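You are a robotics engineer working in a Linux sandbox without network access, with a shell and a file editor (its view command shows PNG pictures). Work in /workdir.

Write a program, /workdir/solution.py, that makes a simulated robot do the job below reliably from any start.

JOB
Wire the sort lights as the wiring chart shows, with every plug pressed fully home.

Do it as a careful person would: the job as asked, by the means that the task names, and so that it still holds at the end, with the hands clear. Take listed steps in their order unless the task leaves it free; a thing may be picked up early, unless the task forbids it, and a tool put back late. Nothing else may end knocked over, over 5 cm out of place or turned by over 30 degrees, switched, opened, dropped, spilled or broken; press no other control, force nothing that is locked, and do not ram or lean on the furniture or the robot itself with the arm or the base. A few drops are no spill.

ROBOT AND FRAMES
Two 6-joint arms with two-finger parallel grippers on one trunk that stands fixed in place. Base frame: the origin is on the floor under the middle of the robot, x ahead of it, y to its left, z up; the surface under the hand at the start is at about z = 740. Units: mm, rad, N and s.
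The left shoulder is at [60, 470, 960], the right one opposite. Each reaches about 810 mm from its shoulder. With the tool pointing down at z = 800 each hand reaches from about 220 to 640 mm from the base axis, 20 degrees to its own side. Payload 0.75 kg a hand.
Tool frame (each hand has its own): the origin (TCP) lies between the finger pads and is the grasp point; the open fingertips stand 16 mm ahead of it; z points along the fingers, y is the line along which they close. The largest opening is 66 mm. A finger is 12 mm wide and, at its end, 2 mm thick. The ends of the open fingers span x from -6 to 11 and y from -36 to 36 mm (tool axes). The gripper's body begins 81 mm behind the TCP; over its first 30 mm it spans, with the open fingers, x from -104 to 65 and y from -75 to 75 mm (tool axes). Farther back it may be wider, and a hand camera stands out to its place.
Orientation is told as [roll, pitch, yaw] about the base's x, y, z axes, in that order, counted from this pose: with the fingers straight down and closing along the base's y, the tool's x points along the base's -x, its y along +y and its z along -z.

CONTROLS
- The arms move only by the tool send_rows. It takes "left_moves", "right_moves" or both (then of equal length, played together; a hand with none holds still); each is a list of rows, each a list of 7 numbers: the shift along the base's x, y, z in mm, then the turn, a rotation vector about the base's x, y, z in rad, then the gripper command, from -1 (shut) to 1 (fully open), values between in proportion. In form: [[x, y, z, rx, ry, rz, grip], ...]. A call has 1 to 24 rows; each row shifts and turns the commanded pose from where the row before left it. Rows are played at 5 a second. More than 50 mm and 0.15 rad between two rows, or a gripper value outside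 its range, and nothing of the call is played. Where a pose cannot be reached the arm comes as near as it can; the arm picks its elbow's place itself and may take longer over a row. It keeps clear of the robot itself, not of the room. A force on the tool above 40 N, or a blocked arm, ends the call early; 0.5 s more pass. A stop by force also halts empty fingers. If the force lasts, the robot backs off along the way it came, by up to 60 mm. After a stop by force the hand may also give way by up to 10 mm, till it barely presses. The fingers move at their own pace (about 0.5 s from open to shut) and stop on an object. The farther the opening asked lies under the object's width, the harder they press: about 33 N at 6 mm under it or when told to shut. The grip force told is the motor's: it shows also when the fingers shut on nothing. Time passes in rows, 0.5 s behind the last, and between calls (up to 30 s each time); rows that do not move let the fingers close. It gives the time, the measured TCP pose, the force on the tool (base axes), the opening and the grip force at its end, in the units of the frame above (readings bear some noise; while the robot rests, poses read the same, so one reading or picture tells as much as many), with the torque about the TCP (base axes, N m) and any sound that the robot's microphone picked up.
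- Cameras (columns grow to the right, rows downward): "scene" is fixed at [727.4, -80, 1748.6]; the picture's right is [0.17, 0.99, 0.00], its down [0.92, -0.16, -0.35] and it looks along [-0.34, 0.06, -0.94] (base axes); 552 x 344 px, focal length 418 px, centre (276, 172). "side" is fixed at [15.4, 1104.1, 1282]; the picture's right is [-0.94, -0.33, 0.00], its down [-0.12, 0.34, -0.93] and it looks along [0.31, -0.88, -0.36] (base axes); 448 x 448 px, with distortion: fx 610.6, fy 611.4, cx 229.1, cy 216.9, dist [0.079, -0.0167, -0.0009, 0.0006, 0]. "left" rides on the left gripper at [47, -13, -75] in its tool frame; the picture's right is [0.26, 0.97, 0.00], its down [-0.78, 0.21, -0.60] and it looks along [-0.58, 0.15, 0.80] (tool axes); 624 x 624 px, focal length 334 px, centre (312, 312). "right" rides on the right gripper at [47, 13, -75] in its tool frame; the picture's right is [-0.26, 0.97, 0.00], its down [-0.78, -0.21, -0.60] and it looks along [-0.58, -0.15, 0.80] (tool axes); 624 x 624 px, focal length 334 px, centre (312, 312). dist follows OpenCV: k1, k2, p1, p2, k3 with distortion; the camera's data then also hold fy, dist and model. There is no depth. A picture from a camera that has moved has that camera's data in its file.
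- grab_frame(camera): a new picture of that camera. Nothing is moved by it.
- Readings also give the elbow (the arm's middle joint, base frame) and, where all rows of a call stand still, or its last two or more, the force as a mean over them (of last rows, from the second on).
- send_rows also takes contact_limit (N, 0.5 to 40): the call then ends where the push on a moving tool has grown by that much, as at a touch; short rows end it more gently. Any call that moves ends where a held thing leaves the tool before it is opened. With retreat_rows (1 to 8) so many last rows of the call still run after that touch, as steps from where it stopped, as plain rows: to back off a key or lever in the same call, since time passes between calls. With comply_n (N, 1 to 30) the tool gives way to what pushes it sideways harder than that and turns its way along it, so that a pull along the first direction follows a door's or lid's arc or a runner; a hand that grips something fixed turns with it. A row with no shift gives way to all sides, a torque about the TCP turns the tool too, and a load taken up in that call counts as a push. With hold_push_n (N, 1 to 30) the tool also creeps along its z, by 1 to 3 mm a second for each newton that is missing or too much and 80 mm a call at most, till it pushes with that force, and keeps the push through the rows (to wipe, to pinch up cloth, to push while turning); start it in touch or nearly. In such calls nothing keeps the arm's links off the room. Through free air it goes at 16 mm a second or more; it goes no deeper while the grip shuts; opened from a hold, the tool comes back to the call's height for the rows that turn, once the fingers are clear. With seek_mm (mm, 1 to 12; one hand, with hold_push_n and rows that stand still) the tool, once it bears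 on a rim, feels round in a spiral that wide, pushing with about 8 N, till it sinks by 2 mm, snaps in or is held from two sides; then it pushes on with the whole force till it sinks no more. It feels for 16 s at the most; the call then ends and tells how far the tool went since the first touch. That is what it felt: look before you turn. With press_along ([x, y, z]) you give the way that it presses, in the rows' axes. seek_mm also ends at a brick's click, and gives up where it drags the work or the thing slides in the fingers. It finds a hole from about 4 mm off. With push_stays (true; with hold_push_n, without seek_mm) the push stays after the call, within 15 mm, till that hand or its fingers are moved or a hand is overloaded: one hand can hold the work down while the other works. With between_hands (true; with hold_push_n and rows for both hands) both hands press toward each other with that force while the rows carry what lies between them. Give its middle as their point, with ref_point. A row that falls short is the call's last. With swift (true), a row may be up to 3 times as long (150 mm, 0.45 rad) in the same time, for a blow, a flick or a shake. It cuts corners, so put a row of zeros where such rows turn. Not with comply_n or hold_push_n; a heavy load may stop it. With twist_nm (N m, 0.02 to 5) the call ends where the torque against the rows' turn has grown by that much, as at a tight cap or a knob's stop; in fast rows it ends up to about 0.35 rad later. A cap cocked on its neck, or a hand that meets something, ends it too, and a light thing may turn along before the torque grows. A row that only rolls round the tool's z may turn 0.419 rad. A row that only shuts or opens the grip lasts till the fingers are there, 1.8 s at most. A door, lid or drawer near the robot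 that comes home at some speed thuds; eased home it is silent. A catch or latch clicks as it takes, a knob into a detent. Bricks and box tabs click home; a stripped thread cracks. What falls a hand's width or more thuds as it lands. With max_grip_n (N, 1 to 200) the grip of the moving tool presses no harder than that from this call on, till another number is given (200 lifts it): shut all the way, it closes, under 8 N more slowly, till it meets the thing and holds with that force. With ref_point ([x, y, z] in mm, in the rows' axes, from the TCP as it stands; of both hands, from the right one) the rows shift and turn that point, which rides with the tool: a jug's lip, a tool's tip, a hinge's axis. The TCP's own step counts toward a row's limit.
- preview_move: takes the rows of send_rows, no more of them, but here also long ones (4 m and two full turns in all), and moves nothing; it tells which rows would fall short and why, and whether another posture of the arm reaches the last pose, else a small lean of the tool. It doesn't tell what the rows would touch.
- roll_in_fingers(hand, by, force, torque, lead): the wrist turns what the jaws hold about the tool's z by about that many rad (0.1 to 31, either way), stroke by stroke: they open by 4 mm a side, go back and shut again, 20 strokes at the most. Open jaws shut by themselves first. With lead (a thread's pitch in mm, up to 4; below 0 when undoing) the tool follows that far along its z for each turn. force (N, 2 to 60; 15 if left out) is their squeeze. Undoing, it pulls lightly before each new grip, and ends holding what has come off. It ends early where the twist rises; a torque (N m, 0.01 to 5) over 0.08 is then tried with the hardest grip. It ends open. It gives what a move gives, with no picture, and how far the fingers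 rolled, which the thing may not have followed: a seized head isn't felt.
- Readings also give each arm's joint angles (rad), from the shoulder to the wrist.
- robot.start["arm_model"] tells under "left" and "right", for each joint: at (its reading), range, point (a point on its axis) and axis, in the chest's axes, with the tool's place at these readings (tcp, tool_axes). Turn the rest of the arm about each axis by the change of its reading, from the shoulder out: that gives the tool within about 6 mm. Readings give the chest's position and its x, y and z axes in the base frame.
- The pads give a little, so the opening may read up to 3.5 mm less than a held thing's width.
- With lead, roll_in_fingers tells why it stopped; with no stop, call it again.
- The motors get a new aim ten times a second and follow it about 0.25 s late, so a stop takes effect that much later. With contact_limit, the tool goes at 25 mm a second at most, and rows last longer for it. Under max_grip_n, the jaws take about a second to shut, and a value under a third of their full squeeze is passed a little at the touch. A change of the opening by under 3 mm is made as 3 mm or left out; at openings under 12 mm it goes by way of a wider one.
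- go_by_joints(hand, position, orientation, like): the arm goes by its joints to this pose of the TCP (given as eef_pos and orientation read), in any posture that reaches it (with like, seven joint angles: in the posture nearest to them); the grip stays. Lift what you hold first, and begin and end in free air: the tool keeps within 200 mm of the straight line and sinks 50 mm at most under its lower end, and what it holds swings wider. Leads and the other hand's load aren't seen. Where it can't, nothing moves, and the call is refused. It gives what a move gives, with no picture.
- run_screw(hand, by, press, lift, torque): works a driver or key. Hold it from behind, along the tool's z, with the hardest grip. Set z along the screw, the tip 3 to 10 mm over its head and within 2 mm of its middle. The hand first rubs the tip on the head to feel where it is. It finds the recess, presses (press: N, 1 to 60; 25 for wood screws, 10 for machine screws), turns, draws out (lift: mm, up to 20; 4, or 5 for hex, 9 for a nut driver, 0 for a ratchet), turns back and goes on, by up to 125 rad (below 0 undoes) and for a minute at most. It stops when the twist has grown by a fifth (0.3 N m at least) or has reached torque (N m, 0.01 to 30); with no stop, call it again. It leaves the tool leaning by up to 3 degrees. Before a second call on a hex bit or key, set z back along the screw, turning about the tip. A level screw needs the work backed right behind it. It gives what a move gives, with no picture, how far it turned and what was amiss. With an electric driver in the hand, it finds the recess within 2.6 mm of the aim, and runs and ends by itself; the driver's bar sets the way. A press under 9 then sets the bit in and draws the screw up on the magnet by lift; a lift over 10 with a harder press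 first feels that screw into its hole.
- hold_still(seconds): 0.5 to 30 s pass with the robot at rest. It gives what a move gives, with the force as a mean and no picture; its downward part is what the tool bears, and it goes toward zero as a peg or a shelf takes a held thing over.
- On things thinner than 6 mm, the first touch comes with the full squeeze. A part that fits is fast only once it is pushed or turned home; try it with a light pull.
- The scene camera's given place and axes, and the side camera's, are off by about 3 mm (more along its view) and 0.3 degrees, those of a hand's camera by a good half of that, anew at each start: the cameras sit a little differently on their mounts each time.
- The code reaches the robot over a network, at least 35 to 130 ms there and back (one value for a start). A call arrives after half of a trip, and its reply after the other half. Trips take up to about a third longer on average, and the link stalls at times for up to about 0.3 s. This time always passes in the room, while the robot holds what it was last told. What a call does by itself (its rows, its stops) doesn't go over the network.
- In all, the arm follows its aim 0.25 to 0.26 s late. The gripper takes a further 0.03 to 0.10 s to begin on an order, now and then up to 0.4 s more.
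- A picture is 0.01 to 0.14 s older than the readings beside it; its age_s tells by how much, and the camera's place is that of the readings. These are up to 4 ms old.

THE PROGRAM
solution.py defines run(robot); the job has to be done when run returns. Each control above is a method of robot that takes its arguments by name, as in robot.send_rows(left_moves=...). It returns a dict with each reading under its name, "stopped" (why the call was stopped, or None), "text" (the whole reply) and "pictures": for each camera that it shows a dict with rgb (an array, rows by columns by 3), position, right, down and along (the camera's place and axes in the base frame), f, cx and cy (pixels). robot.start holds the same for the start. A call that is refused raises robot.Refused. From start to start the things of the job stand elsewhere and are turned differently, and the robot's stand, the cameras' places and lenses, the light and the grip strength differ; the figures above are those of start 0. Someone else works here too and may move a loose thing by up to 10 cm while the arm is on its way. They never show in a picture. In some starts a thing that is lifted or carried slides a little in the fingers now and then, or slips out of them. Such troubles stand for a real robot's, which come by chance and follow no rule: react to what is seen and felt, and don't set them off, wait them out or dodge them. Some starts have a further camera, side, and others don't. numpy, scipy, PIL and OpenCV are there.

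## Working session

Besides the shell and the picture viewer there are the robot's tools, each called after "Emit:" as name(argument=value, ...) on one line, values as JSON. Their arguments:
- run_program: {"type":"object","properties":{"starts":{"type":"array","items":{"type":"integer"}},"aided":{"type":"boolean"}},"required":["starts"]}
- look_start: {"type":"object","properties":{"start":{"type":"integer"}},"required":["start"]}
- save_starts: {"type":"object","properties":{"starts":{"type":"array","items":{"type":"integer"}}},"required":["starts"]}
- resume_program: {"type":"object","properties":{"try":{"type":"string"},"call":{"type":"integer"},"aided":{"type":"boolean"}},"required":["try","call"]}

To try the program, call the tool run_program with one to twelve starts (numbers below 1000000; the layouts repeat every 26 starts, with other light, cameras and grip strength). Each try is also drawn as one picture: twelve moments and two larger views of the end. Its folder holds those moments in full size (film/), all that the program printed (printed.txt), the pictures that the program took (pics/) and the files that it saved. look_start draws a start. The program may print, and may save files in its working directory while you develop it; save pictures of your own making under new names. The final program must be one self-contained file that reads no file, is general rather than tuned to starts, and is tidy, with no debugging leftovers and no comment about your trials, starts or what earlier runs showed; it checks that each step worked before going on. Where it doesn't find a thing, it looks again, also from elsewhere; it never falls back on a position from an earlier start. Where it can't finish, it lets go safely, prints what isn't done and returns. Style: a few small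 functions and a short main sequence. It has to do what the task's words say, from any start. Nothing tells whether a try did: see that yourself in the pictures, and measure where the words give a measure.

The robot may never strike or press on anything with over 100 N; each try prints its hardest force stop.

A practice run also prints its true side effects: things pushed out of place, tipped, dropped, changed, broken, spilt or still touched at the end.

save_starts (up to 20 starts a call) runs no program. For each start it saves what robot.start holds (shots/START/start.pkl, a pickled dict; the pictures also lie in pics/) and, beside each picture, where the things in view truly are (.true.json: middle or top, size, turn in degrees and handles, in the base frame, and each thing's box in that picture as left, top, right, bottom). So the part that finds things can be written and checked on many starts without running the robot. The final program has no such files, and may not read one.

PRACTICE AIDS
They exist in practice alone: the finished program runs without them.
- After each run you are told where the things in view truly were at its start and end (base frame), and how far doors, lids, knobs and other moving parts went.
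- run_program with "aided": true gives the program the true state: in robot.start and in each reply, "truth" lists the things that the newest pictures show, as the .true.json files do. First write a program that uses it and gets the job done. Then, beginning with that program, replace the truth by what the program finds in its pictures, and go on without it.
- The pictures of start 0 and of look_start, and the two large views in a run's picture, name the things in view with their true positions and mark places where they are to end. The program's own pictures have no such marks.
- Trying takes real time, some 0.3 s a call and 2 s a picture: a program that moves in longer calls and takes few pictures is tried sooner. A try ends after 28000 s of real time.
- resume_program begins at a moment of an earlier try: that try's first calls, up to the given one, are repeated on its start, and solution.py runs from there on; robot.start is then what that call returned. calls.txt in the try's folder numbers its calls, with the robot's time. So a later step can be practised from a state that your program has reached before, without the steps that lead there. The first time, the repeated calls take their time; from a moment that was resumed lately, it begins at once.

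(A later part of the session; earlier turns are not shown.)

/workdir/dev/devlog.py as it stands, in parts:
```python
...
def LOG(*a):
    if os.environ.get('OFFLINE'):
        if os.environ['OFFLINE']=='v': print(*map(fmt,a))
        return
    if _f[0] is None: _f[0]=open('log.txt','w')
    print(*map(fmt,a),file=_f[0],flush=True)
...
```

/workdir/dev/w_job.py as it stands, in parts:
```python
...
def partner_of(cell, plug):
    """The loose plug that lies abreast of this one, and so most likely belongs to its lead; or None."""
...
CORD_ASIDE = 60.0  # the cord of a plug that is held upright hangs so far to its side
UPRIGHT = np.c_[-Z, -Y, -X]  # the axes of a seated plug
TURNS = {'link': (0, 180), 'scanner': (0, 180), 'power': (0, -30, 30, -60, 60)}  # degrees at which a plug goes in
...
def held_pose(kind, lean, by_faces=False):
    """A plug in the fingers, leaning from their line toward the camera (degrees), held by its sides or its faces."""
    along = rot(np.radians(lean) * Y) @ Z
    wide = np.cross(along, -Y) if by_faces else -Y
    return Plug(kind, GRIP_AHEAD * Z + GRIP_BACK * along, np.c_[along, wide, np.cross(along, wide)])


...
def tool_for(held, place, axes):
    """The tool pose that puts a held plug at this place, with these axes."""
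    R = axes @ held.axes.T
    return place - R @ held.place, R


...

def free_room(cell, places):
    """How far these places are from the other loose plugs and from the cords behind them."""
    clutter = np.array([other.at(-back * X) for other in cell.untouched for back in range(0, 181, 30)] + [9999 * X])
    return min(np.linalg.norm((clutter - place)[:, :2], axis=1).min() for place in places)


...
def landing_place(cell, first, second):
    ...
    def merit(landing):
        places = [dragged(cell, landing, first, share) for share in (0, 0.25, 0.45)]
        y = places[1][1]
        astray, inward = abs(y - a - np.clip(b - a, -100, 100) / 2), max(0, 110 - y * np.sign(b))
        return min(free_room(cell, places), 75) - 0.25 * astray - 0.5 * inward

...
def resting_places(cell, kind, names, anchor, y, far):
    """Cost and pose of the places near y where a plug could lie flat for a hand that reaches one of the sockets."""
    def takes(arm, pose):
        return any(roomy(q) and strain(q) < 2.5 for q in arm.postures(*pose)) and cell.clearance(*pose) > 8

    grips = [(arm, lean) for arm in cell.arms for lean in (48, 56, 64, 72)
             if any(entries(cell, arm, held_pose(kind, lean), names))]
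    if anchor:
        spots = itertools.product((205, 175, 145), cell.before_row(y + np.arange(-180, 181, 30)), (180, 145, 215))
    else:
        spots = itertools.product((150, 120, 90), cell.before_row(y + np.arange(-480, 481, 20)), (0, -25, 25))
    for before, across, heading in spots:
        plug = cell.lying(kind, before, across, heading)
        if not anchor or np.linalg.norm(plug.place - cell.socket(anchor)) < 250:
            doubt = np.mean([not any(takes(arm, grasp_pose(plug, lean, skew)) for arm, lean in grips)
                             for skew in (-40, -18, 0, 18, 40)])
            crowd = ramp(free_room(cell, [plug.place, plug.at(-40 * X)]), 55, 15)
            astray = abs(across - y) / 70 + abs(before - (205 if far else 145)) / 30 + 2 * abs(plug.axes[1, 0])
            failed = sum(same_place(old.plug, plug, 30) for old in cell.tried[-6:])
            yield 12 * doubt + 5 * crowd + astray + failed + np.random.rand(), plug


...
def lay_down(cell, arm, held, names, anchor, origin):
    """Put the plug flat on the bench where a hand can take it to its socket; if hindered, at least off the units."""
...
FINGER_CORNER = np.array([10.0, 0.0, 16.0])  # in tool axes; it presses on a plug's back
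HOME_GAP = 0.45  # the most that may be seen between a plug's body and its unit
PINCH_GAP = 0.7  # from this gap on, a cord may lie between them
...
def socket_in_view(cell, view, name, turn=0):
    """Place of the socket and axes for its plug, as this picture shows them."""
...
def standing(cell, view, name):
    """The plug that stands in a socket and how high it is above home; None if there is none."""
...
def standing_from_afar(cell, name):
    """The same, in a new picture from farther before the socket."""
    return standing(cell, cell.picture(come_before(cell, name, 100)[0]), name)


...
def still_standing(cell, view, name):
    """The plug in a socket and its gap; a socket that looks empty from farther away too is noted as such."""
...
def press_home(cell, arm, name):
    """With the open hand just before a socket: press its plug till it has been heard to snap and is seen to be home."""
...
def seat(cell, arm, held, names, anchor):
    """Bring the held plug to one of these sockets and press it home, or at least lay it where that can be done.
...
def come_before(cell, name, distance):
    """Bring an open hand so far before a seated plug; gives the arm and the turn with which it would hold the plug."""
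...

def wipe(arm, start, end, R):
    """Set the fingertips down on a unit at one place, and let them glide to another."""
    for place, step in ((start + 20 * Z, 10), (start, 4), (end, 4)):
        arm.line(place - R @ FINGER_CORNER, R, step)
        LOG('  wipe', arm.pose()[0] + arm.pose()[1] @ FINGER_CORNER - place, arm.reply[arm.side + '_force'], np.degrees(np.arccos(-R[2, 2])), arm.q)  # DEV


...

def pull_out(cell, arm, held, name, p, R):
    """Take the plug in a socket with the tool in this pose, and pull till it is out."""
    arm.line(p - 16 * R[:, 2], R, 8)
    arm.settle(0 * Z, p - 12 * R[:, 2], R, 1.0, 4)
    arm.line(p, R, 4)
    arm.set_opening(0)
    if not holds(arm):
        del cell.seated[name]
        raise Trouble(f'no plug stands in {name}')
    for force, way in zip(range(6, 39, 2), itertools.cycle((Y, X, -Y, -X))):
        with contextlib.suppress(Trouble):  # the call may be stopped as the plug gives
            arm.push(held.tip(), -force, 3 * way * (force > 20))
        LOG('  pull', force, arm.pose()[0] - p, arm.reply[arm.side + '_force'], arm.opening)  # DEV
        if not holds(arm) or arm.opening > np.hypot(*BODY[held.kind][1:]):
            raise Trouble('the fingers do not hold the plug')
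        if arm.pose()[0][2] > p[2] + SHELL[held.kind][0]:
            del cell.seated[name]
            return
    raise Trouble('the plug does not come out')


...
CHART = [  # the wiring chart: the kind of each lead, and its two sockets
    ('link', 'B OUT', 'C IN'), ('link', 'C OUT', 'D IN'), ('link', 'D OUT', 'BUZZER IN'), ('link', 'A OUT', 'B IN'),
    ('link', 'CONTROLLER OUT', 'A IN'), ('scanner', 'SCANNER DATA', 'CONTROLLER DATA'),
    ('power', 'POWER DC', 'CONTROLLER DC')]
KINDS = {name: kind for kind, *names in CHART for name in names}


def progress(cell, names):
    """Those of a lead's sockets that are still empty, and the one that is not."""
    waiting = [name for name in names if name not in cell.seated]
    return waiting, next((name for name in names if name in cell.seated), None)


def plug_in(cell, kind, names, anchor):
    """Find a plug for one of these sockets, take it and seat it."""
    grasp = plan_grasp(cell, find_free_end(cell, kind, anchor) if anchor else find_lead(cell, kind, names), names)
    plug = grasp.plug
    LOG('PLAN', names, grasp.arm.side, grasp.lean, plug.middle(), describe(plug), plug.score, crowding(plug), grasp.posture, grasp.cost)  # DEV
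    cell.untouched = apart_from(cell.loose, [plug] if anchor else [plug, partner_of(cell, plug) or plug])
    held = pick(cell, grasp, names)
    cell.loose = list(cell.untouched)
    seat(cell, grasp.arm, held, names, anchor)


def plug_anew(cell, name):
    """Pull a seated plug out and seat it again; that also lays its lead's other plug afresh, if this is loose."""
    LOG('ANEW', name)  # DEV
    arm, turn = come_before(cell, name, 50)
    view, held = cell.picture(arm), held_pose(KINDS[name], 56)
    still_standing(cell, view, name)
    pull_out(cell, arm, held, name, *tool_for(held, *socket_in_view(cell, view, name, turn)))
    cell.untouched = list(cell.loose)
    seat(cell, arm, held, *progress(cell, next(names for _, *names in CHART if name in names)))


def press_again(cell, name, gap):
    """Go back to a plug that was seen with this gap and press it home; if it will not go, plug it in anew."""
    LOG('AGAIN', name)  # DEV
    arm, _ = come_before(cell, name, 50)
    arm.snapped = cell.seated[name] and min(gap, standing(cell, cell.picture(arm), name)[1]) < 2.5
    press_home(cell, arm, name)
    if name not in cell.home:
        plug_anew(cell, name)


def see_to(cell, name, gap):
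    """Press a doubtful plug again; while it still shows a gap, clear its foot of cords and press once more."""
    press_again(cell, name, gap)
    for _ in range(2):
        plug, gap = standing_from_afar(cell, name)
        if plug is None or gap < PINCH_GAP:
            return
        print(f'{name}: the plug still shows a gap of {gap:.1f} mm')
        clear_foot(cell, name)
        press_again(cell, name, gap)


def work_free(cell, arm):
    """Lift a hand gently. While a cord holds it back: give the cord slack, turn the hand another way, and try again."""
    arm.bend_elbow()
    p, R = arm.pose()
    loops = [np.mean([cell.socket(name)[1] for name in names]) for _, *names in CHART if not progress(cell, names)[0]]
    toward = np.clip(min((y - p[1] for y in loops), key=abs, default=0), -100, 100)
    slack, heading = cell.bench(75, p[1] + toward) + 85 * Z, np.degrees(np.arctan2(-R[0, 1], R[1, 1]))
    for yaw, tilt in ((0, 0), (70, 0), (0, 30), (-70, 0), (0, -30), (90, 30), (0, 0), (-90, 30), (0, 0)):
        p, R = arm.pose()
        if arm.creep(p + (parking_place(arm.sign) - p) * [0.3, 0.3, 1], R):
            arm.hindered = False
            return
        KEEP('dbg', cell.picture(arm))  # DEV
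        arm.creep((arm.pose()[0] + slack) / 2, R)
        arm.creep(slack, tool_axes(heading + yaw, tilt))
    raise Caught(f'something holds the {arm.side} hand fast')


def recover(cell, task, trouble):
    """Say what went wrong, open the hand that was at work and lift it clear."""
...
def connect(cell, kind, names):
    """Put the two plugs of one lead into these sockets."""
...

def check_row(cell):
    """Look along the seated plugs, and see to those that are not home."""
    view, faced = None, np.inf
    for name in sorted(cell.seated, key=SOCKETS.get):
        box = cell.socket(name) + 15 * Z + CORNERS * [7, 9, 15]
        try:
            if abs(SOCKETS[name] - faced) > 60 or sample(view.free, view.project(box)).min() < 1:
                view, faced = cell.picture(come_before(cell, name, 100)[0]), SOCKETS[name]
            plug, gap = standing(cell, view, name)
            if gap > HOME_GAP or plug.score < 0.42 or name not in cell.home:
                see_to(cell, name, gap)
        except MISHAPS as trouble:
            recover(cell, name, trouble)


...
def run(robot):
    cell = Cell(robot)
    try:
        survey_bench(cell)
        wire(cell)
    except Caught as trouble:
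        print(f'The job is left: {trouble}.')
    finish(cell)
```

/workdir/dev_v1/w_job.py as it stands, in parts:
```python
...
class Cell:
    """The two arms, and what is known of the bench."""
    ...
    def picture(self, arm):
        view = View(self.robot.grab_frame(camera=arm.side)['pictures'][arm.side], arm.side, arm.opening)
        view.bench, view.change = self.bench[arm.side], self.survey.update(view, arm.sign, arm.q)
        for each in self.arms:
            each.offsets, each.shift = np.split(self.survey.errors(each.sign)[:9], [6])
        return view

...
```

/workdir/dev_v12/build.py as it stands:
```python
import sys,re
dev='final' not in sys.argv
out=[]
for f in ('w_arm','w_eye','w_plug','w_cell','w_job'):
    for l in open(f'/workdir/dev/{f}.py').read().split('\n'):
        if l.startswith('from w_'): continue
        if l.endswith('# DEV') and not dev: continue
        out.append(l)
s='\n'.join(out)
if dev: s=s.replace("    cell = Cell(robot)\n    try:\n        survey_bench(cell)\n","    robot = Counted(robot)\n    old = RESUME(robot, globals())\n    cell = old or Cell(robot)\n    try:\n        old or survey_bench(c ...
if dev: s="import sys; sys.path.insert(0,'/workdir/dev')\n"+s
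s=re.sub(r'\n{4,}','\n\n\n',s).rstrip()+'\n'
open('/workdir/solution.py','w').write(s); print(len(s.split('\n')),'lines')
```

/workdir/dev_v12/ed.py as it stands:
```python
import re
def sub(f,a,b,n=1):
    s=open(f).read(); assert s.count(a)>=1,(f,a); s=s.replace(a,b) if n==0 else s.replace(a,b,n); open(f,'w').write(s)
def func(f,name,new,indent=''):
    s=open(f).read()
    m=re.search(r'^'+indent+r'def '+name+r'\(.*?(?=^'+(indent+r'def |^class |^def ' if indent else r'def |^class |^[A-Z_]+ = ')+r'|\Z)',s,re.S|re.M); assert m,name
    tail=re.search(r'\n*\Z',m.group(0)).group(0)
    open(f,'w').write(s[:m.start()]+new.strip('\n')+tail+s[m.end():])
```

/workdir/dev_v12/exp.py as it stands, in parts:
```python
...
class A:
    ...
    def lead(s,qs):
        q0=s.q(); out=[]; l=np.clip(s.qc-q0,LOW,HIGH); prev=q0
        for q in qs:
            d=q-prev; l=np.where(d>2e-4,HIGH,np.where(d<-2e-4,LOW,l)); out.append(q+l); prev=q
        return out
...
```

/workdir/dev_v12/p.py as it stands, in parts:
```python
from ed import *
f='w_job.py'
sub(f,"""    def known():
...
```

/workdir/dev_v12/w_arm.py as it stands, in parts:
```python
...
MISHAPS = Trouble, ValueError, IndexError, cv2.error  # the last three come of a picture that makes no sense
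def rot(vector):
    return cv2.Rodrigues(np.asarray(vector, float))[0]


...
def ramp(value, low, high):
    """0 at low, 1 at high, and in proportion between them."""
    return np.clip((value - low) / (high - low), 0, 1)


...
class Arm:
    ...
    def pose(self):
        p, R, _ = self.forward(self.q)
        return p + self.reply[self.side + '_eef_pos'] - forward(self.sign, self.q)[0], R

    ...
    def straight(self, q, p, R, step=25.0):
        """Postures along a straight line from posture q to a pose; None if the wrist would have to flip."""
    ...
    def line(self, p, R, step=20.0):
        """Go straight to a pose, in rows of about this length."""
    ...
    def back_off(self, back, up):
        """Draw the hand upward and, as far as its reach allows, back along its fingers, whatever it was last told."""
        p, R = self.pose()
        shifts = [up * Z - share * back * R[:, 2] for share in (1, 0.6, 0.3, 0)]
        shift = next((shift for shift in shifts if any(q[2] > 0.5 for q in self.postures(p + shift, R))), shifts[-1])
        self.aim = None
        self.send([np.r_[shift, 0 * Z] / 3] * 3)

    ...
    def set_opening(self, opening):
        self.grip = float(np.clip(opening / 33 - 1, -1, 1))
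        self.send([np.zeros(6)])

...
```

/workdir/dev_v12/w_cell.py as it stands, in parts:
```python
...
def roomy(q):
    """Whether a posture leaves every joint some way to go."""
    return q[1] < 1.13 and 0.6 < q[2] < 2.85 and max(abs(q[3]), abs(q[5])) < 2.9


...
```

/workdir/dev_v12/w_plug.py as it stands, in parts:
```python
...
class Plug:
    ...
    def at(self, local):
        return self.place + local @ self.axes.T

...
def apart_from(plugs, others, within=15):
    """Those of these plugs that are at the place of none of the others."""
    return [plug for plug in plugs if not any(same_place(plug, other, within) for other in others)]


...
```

View /workdir/dev/a.png

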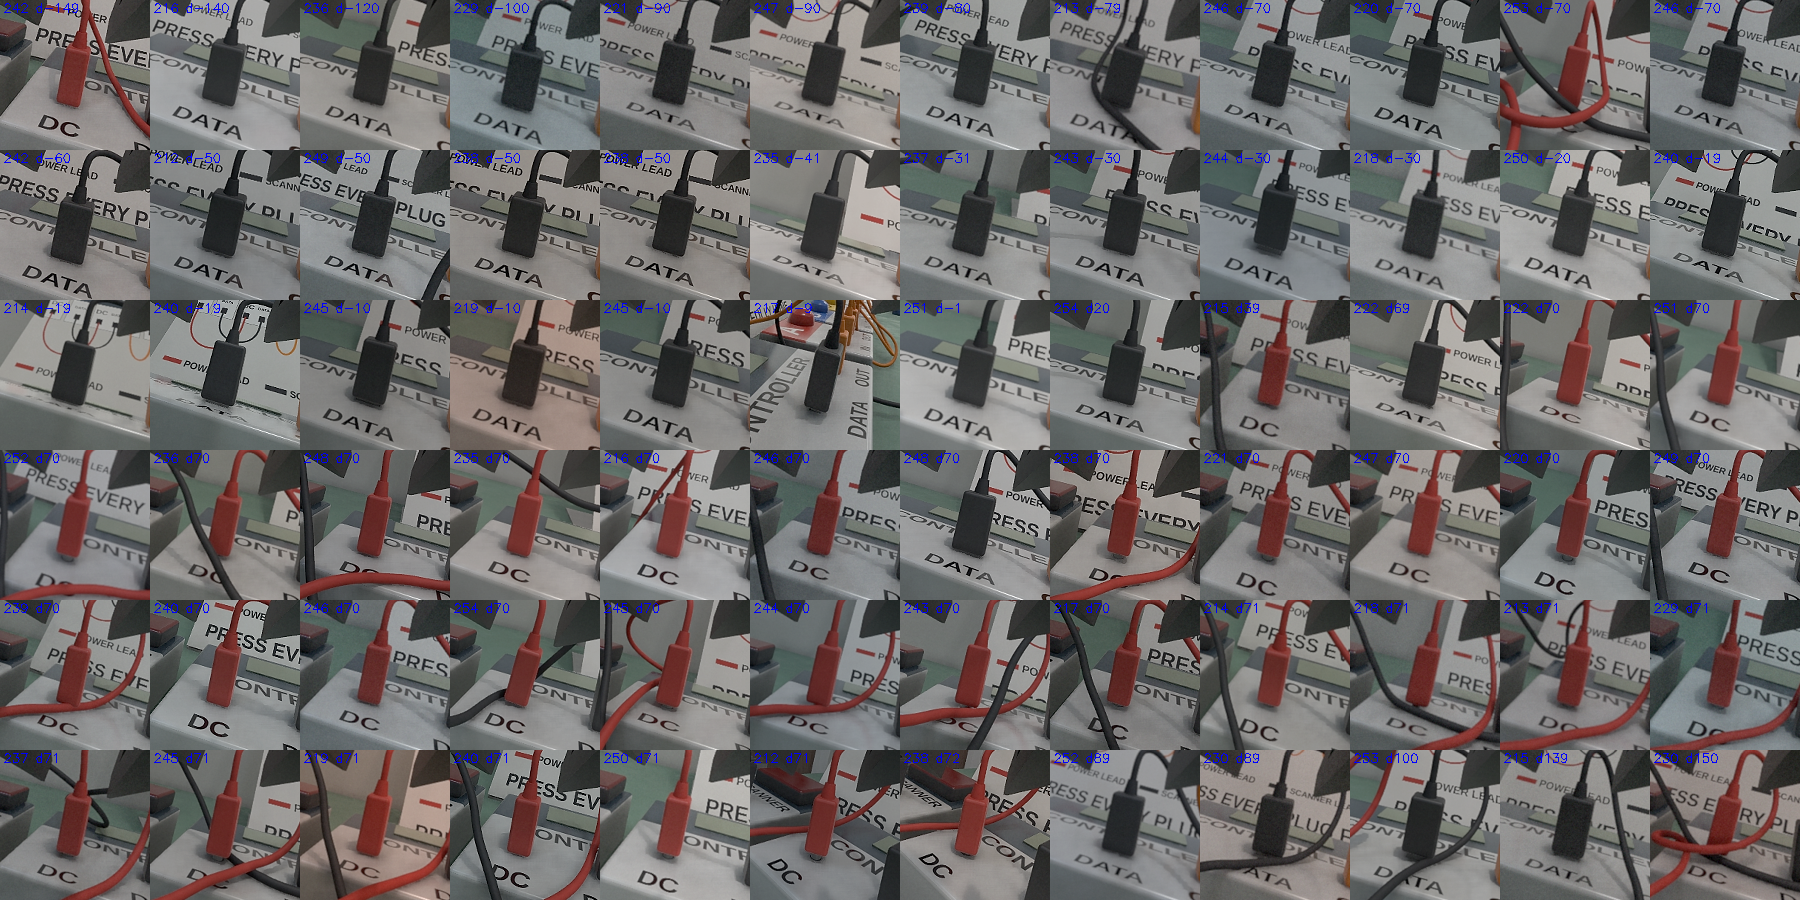

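```bash
cd /workdir && cp -r dev dev_v13 && cd dev && cat > e1.py <<'E'
from ed import *
F='w_job.py'
sub(F,'''UPRIGHT = np.c_''','''# How far from the first socket toward the second a lead's other plug is laid, so that its cord stays off the sockets.
LANDING = {'link': 28, 'scanner': -50, 'power': 0}
UPRIGHT = np.c_''')
sub(F,'''def free_room(cell, places):
    """How far these places are from the other loose plugs and from the cords behind them."""
    clutter = np.array([other.at(-back * X) for other in cell.untouched for back in range(0, 181, 30)] + [9999 * X])''',
'''def free_room(plugs, places):
    """How far these places are from some loose plugs and from the cords behind them."""
    clutter = np.array([plug.at(-back * X) for plug in plugs for back in range(0, 181, 30)] + [9999 * X])''')
sub(F,'''abs(y - a - np.clip(b - a, -100, 100) / 2)''','''abs(y - a - LANDING[KINDS[first]] * np.sign(b - a))''')
sub(F,'''free_room(cell, places), 75''','''free_room(cell.untouched, places), 75''')
sub(F,'''    if anchor:
        spots = itertools''','''    others = cell.untouched if anchor else cell.untouched + [cell.expected]
    if anchor:
        spots = itertools''')
sub(F,'''            crowd = ramp(free_room(cell, [plug.place, plug.at(-40 * X)]), 55, 15)
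''','''            crowd = np.interp(free_room(others, [plug.place, plug.at(-40 * X)]), (15, 31, 55), (8, 3, 0))
''')
sub(F,'12 * doubt + 5 * crowd +','12 * doubt + crowd +')
sub(F,'''    cell.untouched = apart_from(cell.loose, [plug] if anchor else [plug, partner_of(cell, plug) or plug])
''','''    cell.expected = plug if anchor else partner_of(cell, plug) or plug
    cell.untouched = apart_from(cell.loose, [plug, cell.expected])
''')
s=open(F).read()
a=s.index('def wipe(arm, start'); b=s.index('def pull_out')
s=s[:a]+'''def wipe_clear(cell, name):
    """Spread the fingertips just behind an empty socket and draw them over it, to take any cords away."""
    def easy(axes):
        path = arm.straight(arm.q, start - axes @ FINGER_CORNER, axes)
        return path and all(roomy(q) and abs(q[4]) > 0.25 for q in path)

    arm, _ = come_before(cell, name, 50)
    start, R = socket_in_view(cell, cell.picture(arm), name)[0] + 14 * X, arm.pose()[1]
    R = next(filter(easy, (R @ rot(pitch * Y) for pitch in (0.45, 0.3, 0.15))), R)
    for opening, shift, step in ((8, 20 * Z, 10), (8, 0 * Z, 4), (32, -55 * X, 4)):
        arm.set_opening(opening)
        arm.line(start + shift - R @ FINGER_CORNER, R, step)
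        LOG('  wipe', arm.pose()[0] + arm.pose()[1] @ FINGER_CORNER - start - shift, arm.reply[arm.side + '_force'], np.degrees(np.arccos(-R[2, 2])), arm.q)  # DEV
    arm.back_off(50, 30)


'''+s[b:]
a=s.index('def plug_anew'); b=s.index('def work_free')
s=s[:a]+'''def unplug(cell, name):
    """Pull a seated plug out; gives the arm, the plug in its fingers, and the progress of its lead."""
    LOG('UNPLUG', name)  # DEV
    arm, turn = come_before(cell, name, 50)
    view, held = cell.picture(arm), held_pose(KINDS[name], 56)
    still_standing(cell, view, name)
    pull_out(cell, arm, held, name, *tool_for(held, *socket_in_view(cell, view, name, turn)))
    cell.untouched = list(cell.loose)
    return arm, held, *progress(cell, LEADS[name])


def plug_anew(cell, name):
    """Pull a seated plug out and seat it again; that also lays its lead's other plug afresh, if this is loose."""
    seat(cell, *unplug(cell, name))


def press_again(cell, name, gap):
    """Go back to a plug that was seen with this gap, and press it home."""
    LOG('AGAIN', name)  # DEV
    arm, _ = come_before(cell, name, 50)
    arm.snapped = cell.seated[name] and min(gap, standing(cell, cell.picture(arm), name)[1]) < 2.5
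    press_home(cell, arm, name)


def stays_home(cell, name):
    """Whether a plug has been pressed home, and shows no gap from afar either."""
    plug, gap = standing_from_afar(cell, name)
    if plug and gap > PINCH_GAP:
        print(f'{name}: the plug still shows a gap of {gap:.1f} mm')
        cell.home.discard(name)
    return name in cell.home


def take_aside(cell, name):
    """A cord may lie under a plug that will not go home: lay the plug on the bench, and wipe its socket clear."""
    try:
        arm, *holding = unplug(cell, name)
        lay_down(cell, arm, *holding, arm.pose())
        wipe_clear(cell, name)
    except MISHAPS as trouble:
        recover(cell, name, trouble)


'''+s[b:]
open(F,'w').write(s)
sub(F,'''for name in names}
''','''for name in names}
LEADS = {name: names for _, *names in CHART for name in names}
''')
sub(F,'''            press_again(cell, name, gap)
    except MISHAPS''','''            press_again(cell, name, gap)
            if name not in cell.home:
                plug_anew(cell, name)
    except MISHAPS''')
sub(F,'''def check_row(cell):''','''def see_to(cell, name, gap):
    """Press a doubtful plug again; if that does not bring it home, connect it afresh."""
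    press_again(cell, name, gap)
    if name in FORCED: FORCED.remove(name); cell.home.discard(name)  # DEV
    if not stays_home(cell, name):
        take_aside(cell, name)
        connect(cell, KINDS[name], LEADS[name])
        stays_home(cell, name)


FORCED = []  # DEV
def check_row(cell):''')
sub(F,'''            if gap > HOME_GAP or plug.score''','''            if name in FORCED: cell.home.discard(name)  # DEV
            if gap > HOME_GAP or plug.score''')
sub(F,'''    cell = Cell(robot)
''','''    cell = Cell(robot)
    FORCED[:] = [str(np.random.default_rng().choice([n for n in KINDS if (KINDS[n] == 'link') == k])) for k in (True, False)]; print('forced', FORCED)  # DEV
''')
E
PYTHONPATH=. python3 e1.py && cd .. && python3 dev/build.py && grep -n "expected" dev/w_job.py | head -40; grep -n "^FRONT\|FRONT, \|BAND" dev/w_eye.py dev/w_arm.py | head; python3 --version
```

```text
1950 lines
87:        expected = same_place(plug, cell.expected, 30) and plug.axes[:, 0] @ cell.expected.axes[:, 0] > 0.7
89:        return 2 * cord_end(cell, plug) - plug.axes[0, 0] + 2 * expected - 4 * unmoved - paired
91:    likely, y = cell.expected.middle() + 15 * X, cell.socket(name)[1]
101:                cell.expected = plug
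290:    """The plug as a near view shows it, which may be some way from where it was expected."""
383:    others = cell.untouched if anchor else cell.untouched + [cell.expected]
443:    cell.loose, cell.expected, cell.turnovers = cell.loose + [plug], plug, cell.turnovers + edgewise(held)
477:    expected = held.carried(p, R)  # DEV
478:    KEEP('held', view, plug=found, before=expected)  # DEV
479:    LOG('held', found.score, (found.place - expected.place) @ expected.axes, np.degrees(turn_of(expected.axes.T @ found.axes)))  # DEV
655:            cell.expected = cell.lying(held.kind, 165, dragged(cell, landing, name, 0.25)[1], 180)
747:    cell.expected = plug if anchor else partner_of(cell, plug) or plug
748:    cell.untouched = apart_from(cell.loose, [plug, cell.expected])
dev/w_eye.py:7:FRONT, BAND, BACK = -30.1, 33.8, 78.0  # x of the units' front edge, and of the coloured band behind the sockets
dev/w_eye.py:98:        parts.append(segment(BAND * X + right, BAND * X + left, -X, 14))
dev/w_eye.py:102:            parts.append(segment((FRONT + 4) * X + side, (BAND - 3) * X + side, -k * Y, 4))
dev/w_eye.py:117:    front, band, back = (round((x + 44) / 2) for x in (FRONT, BAND, BACK))
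Python 3.13.15
```

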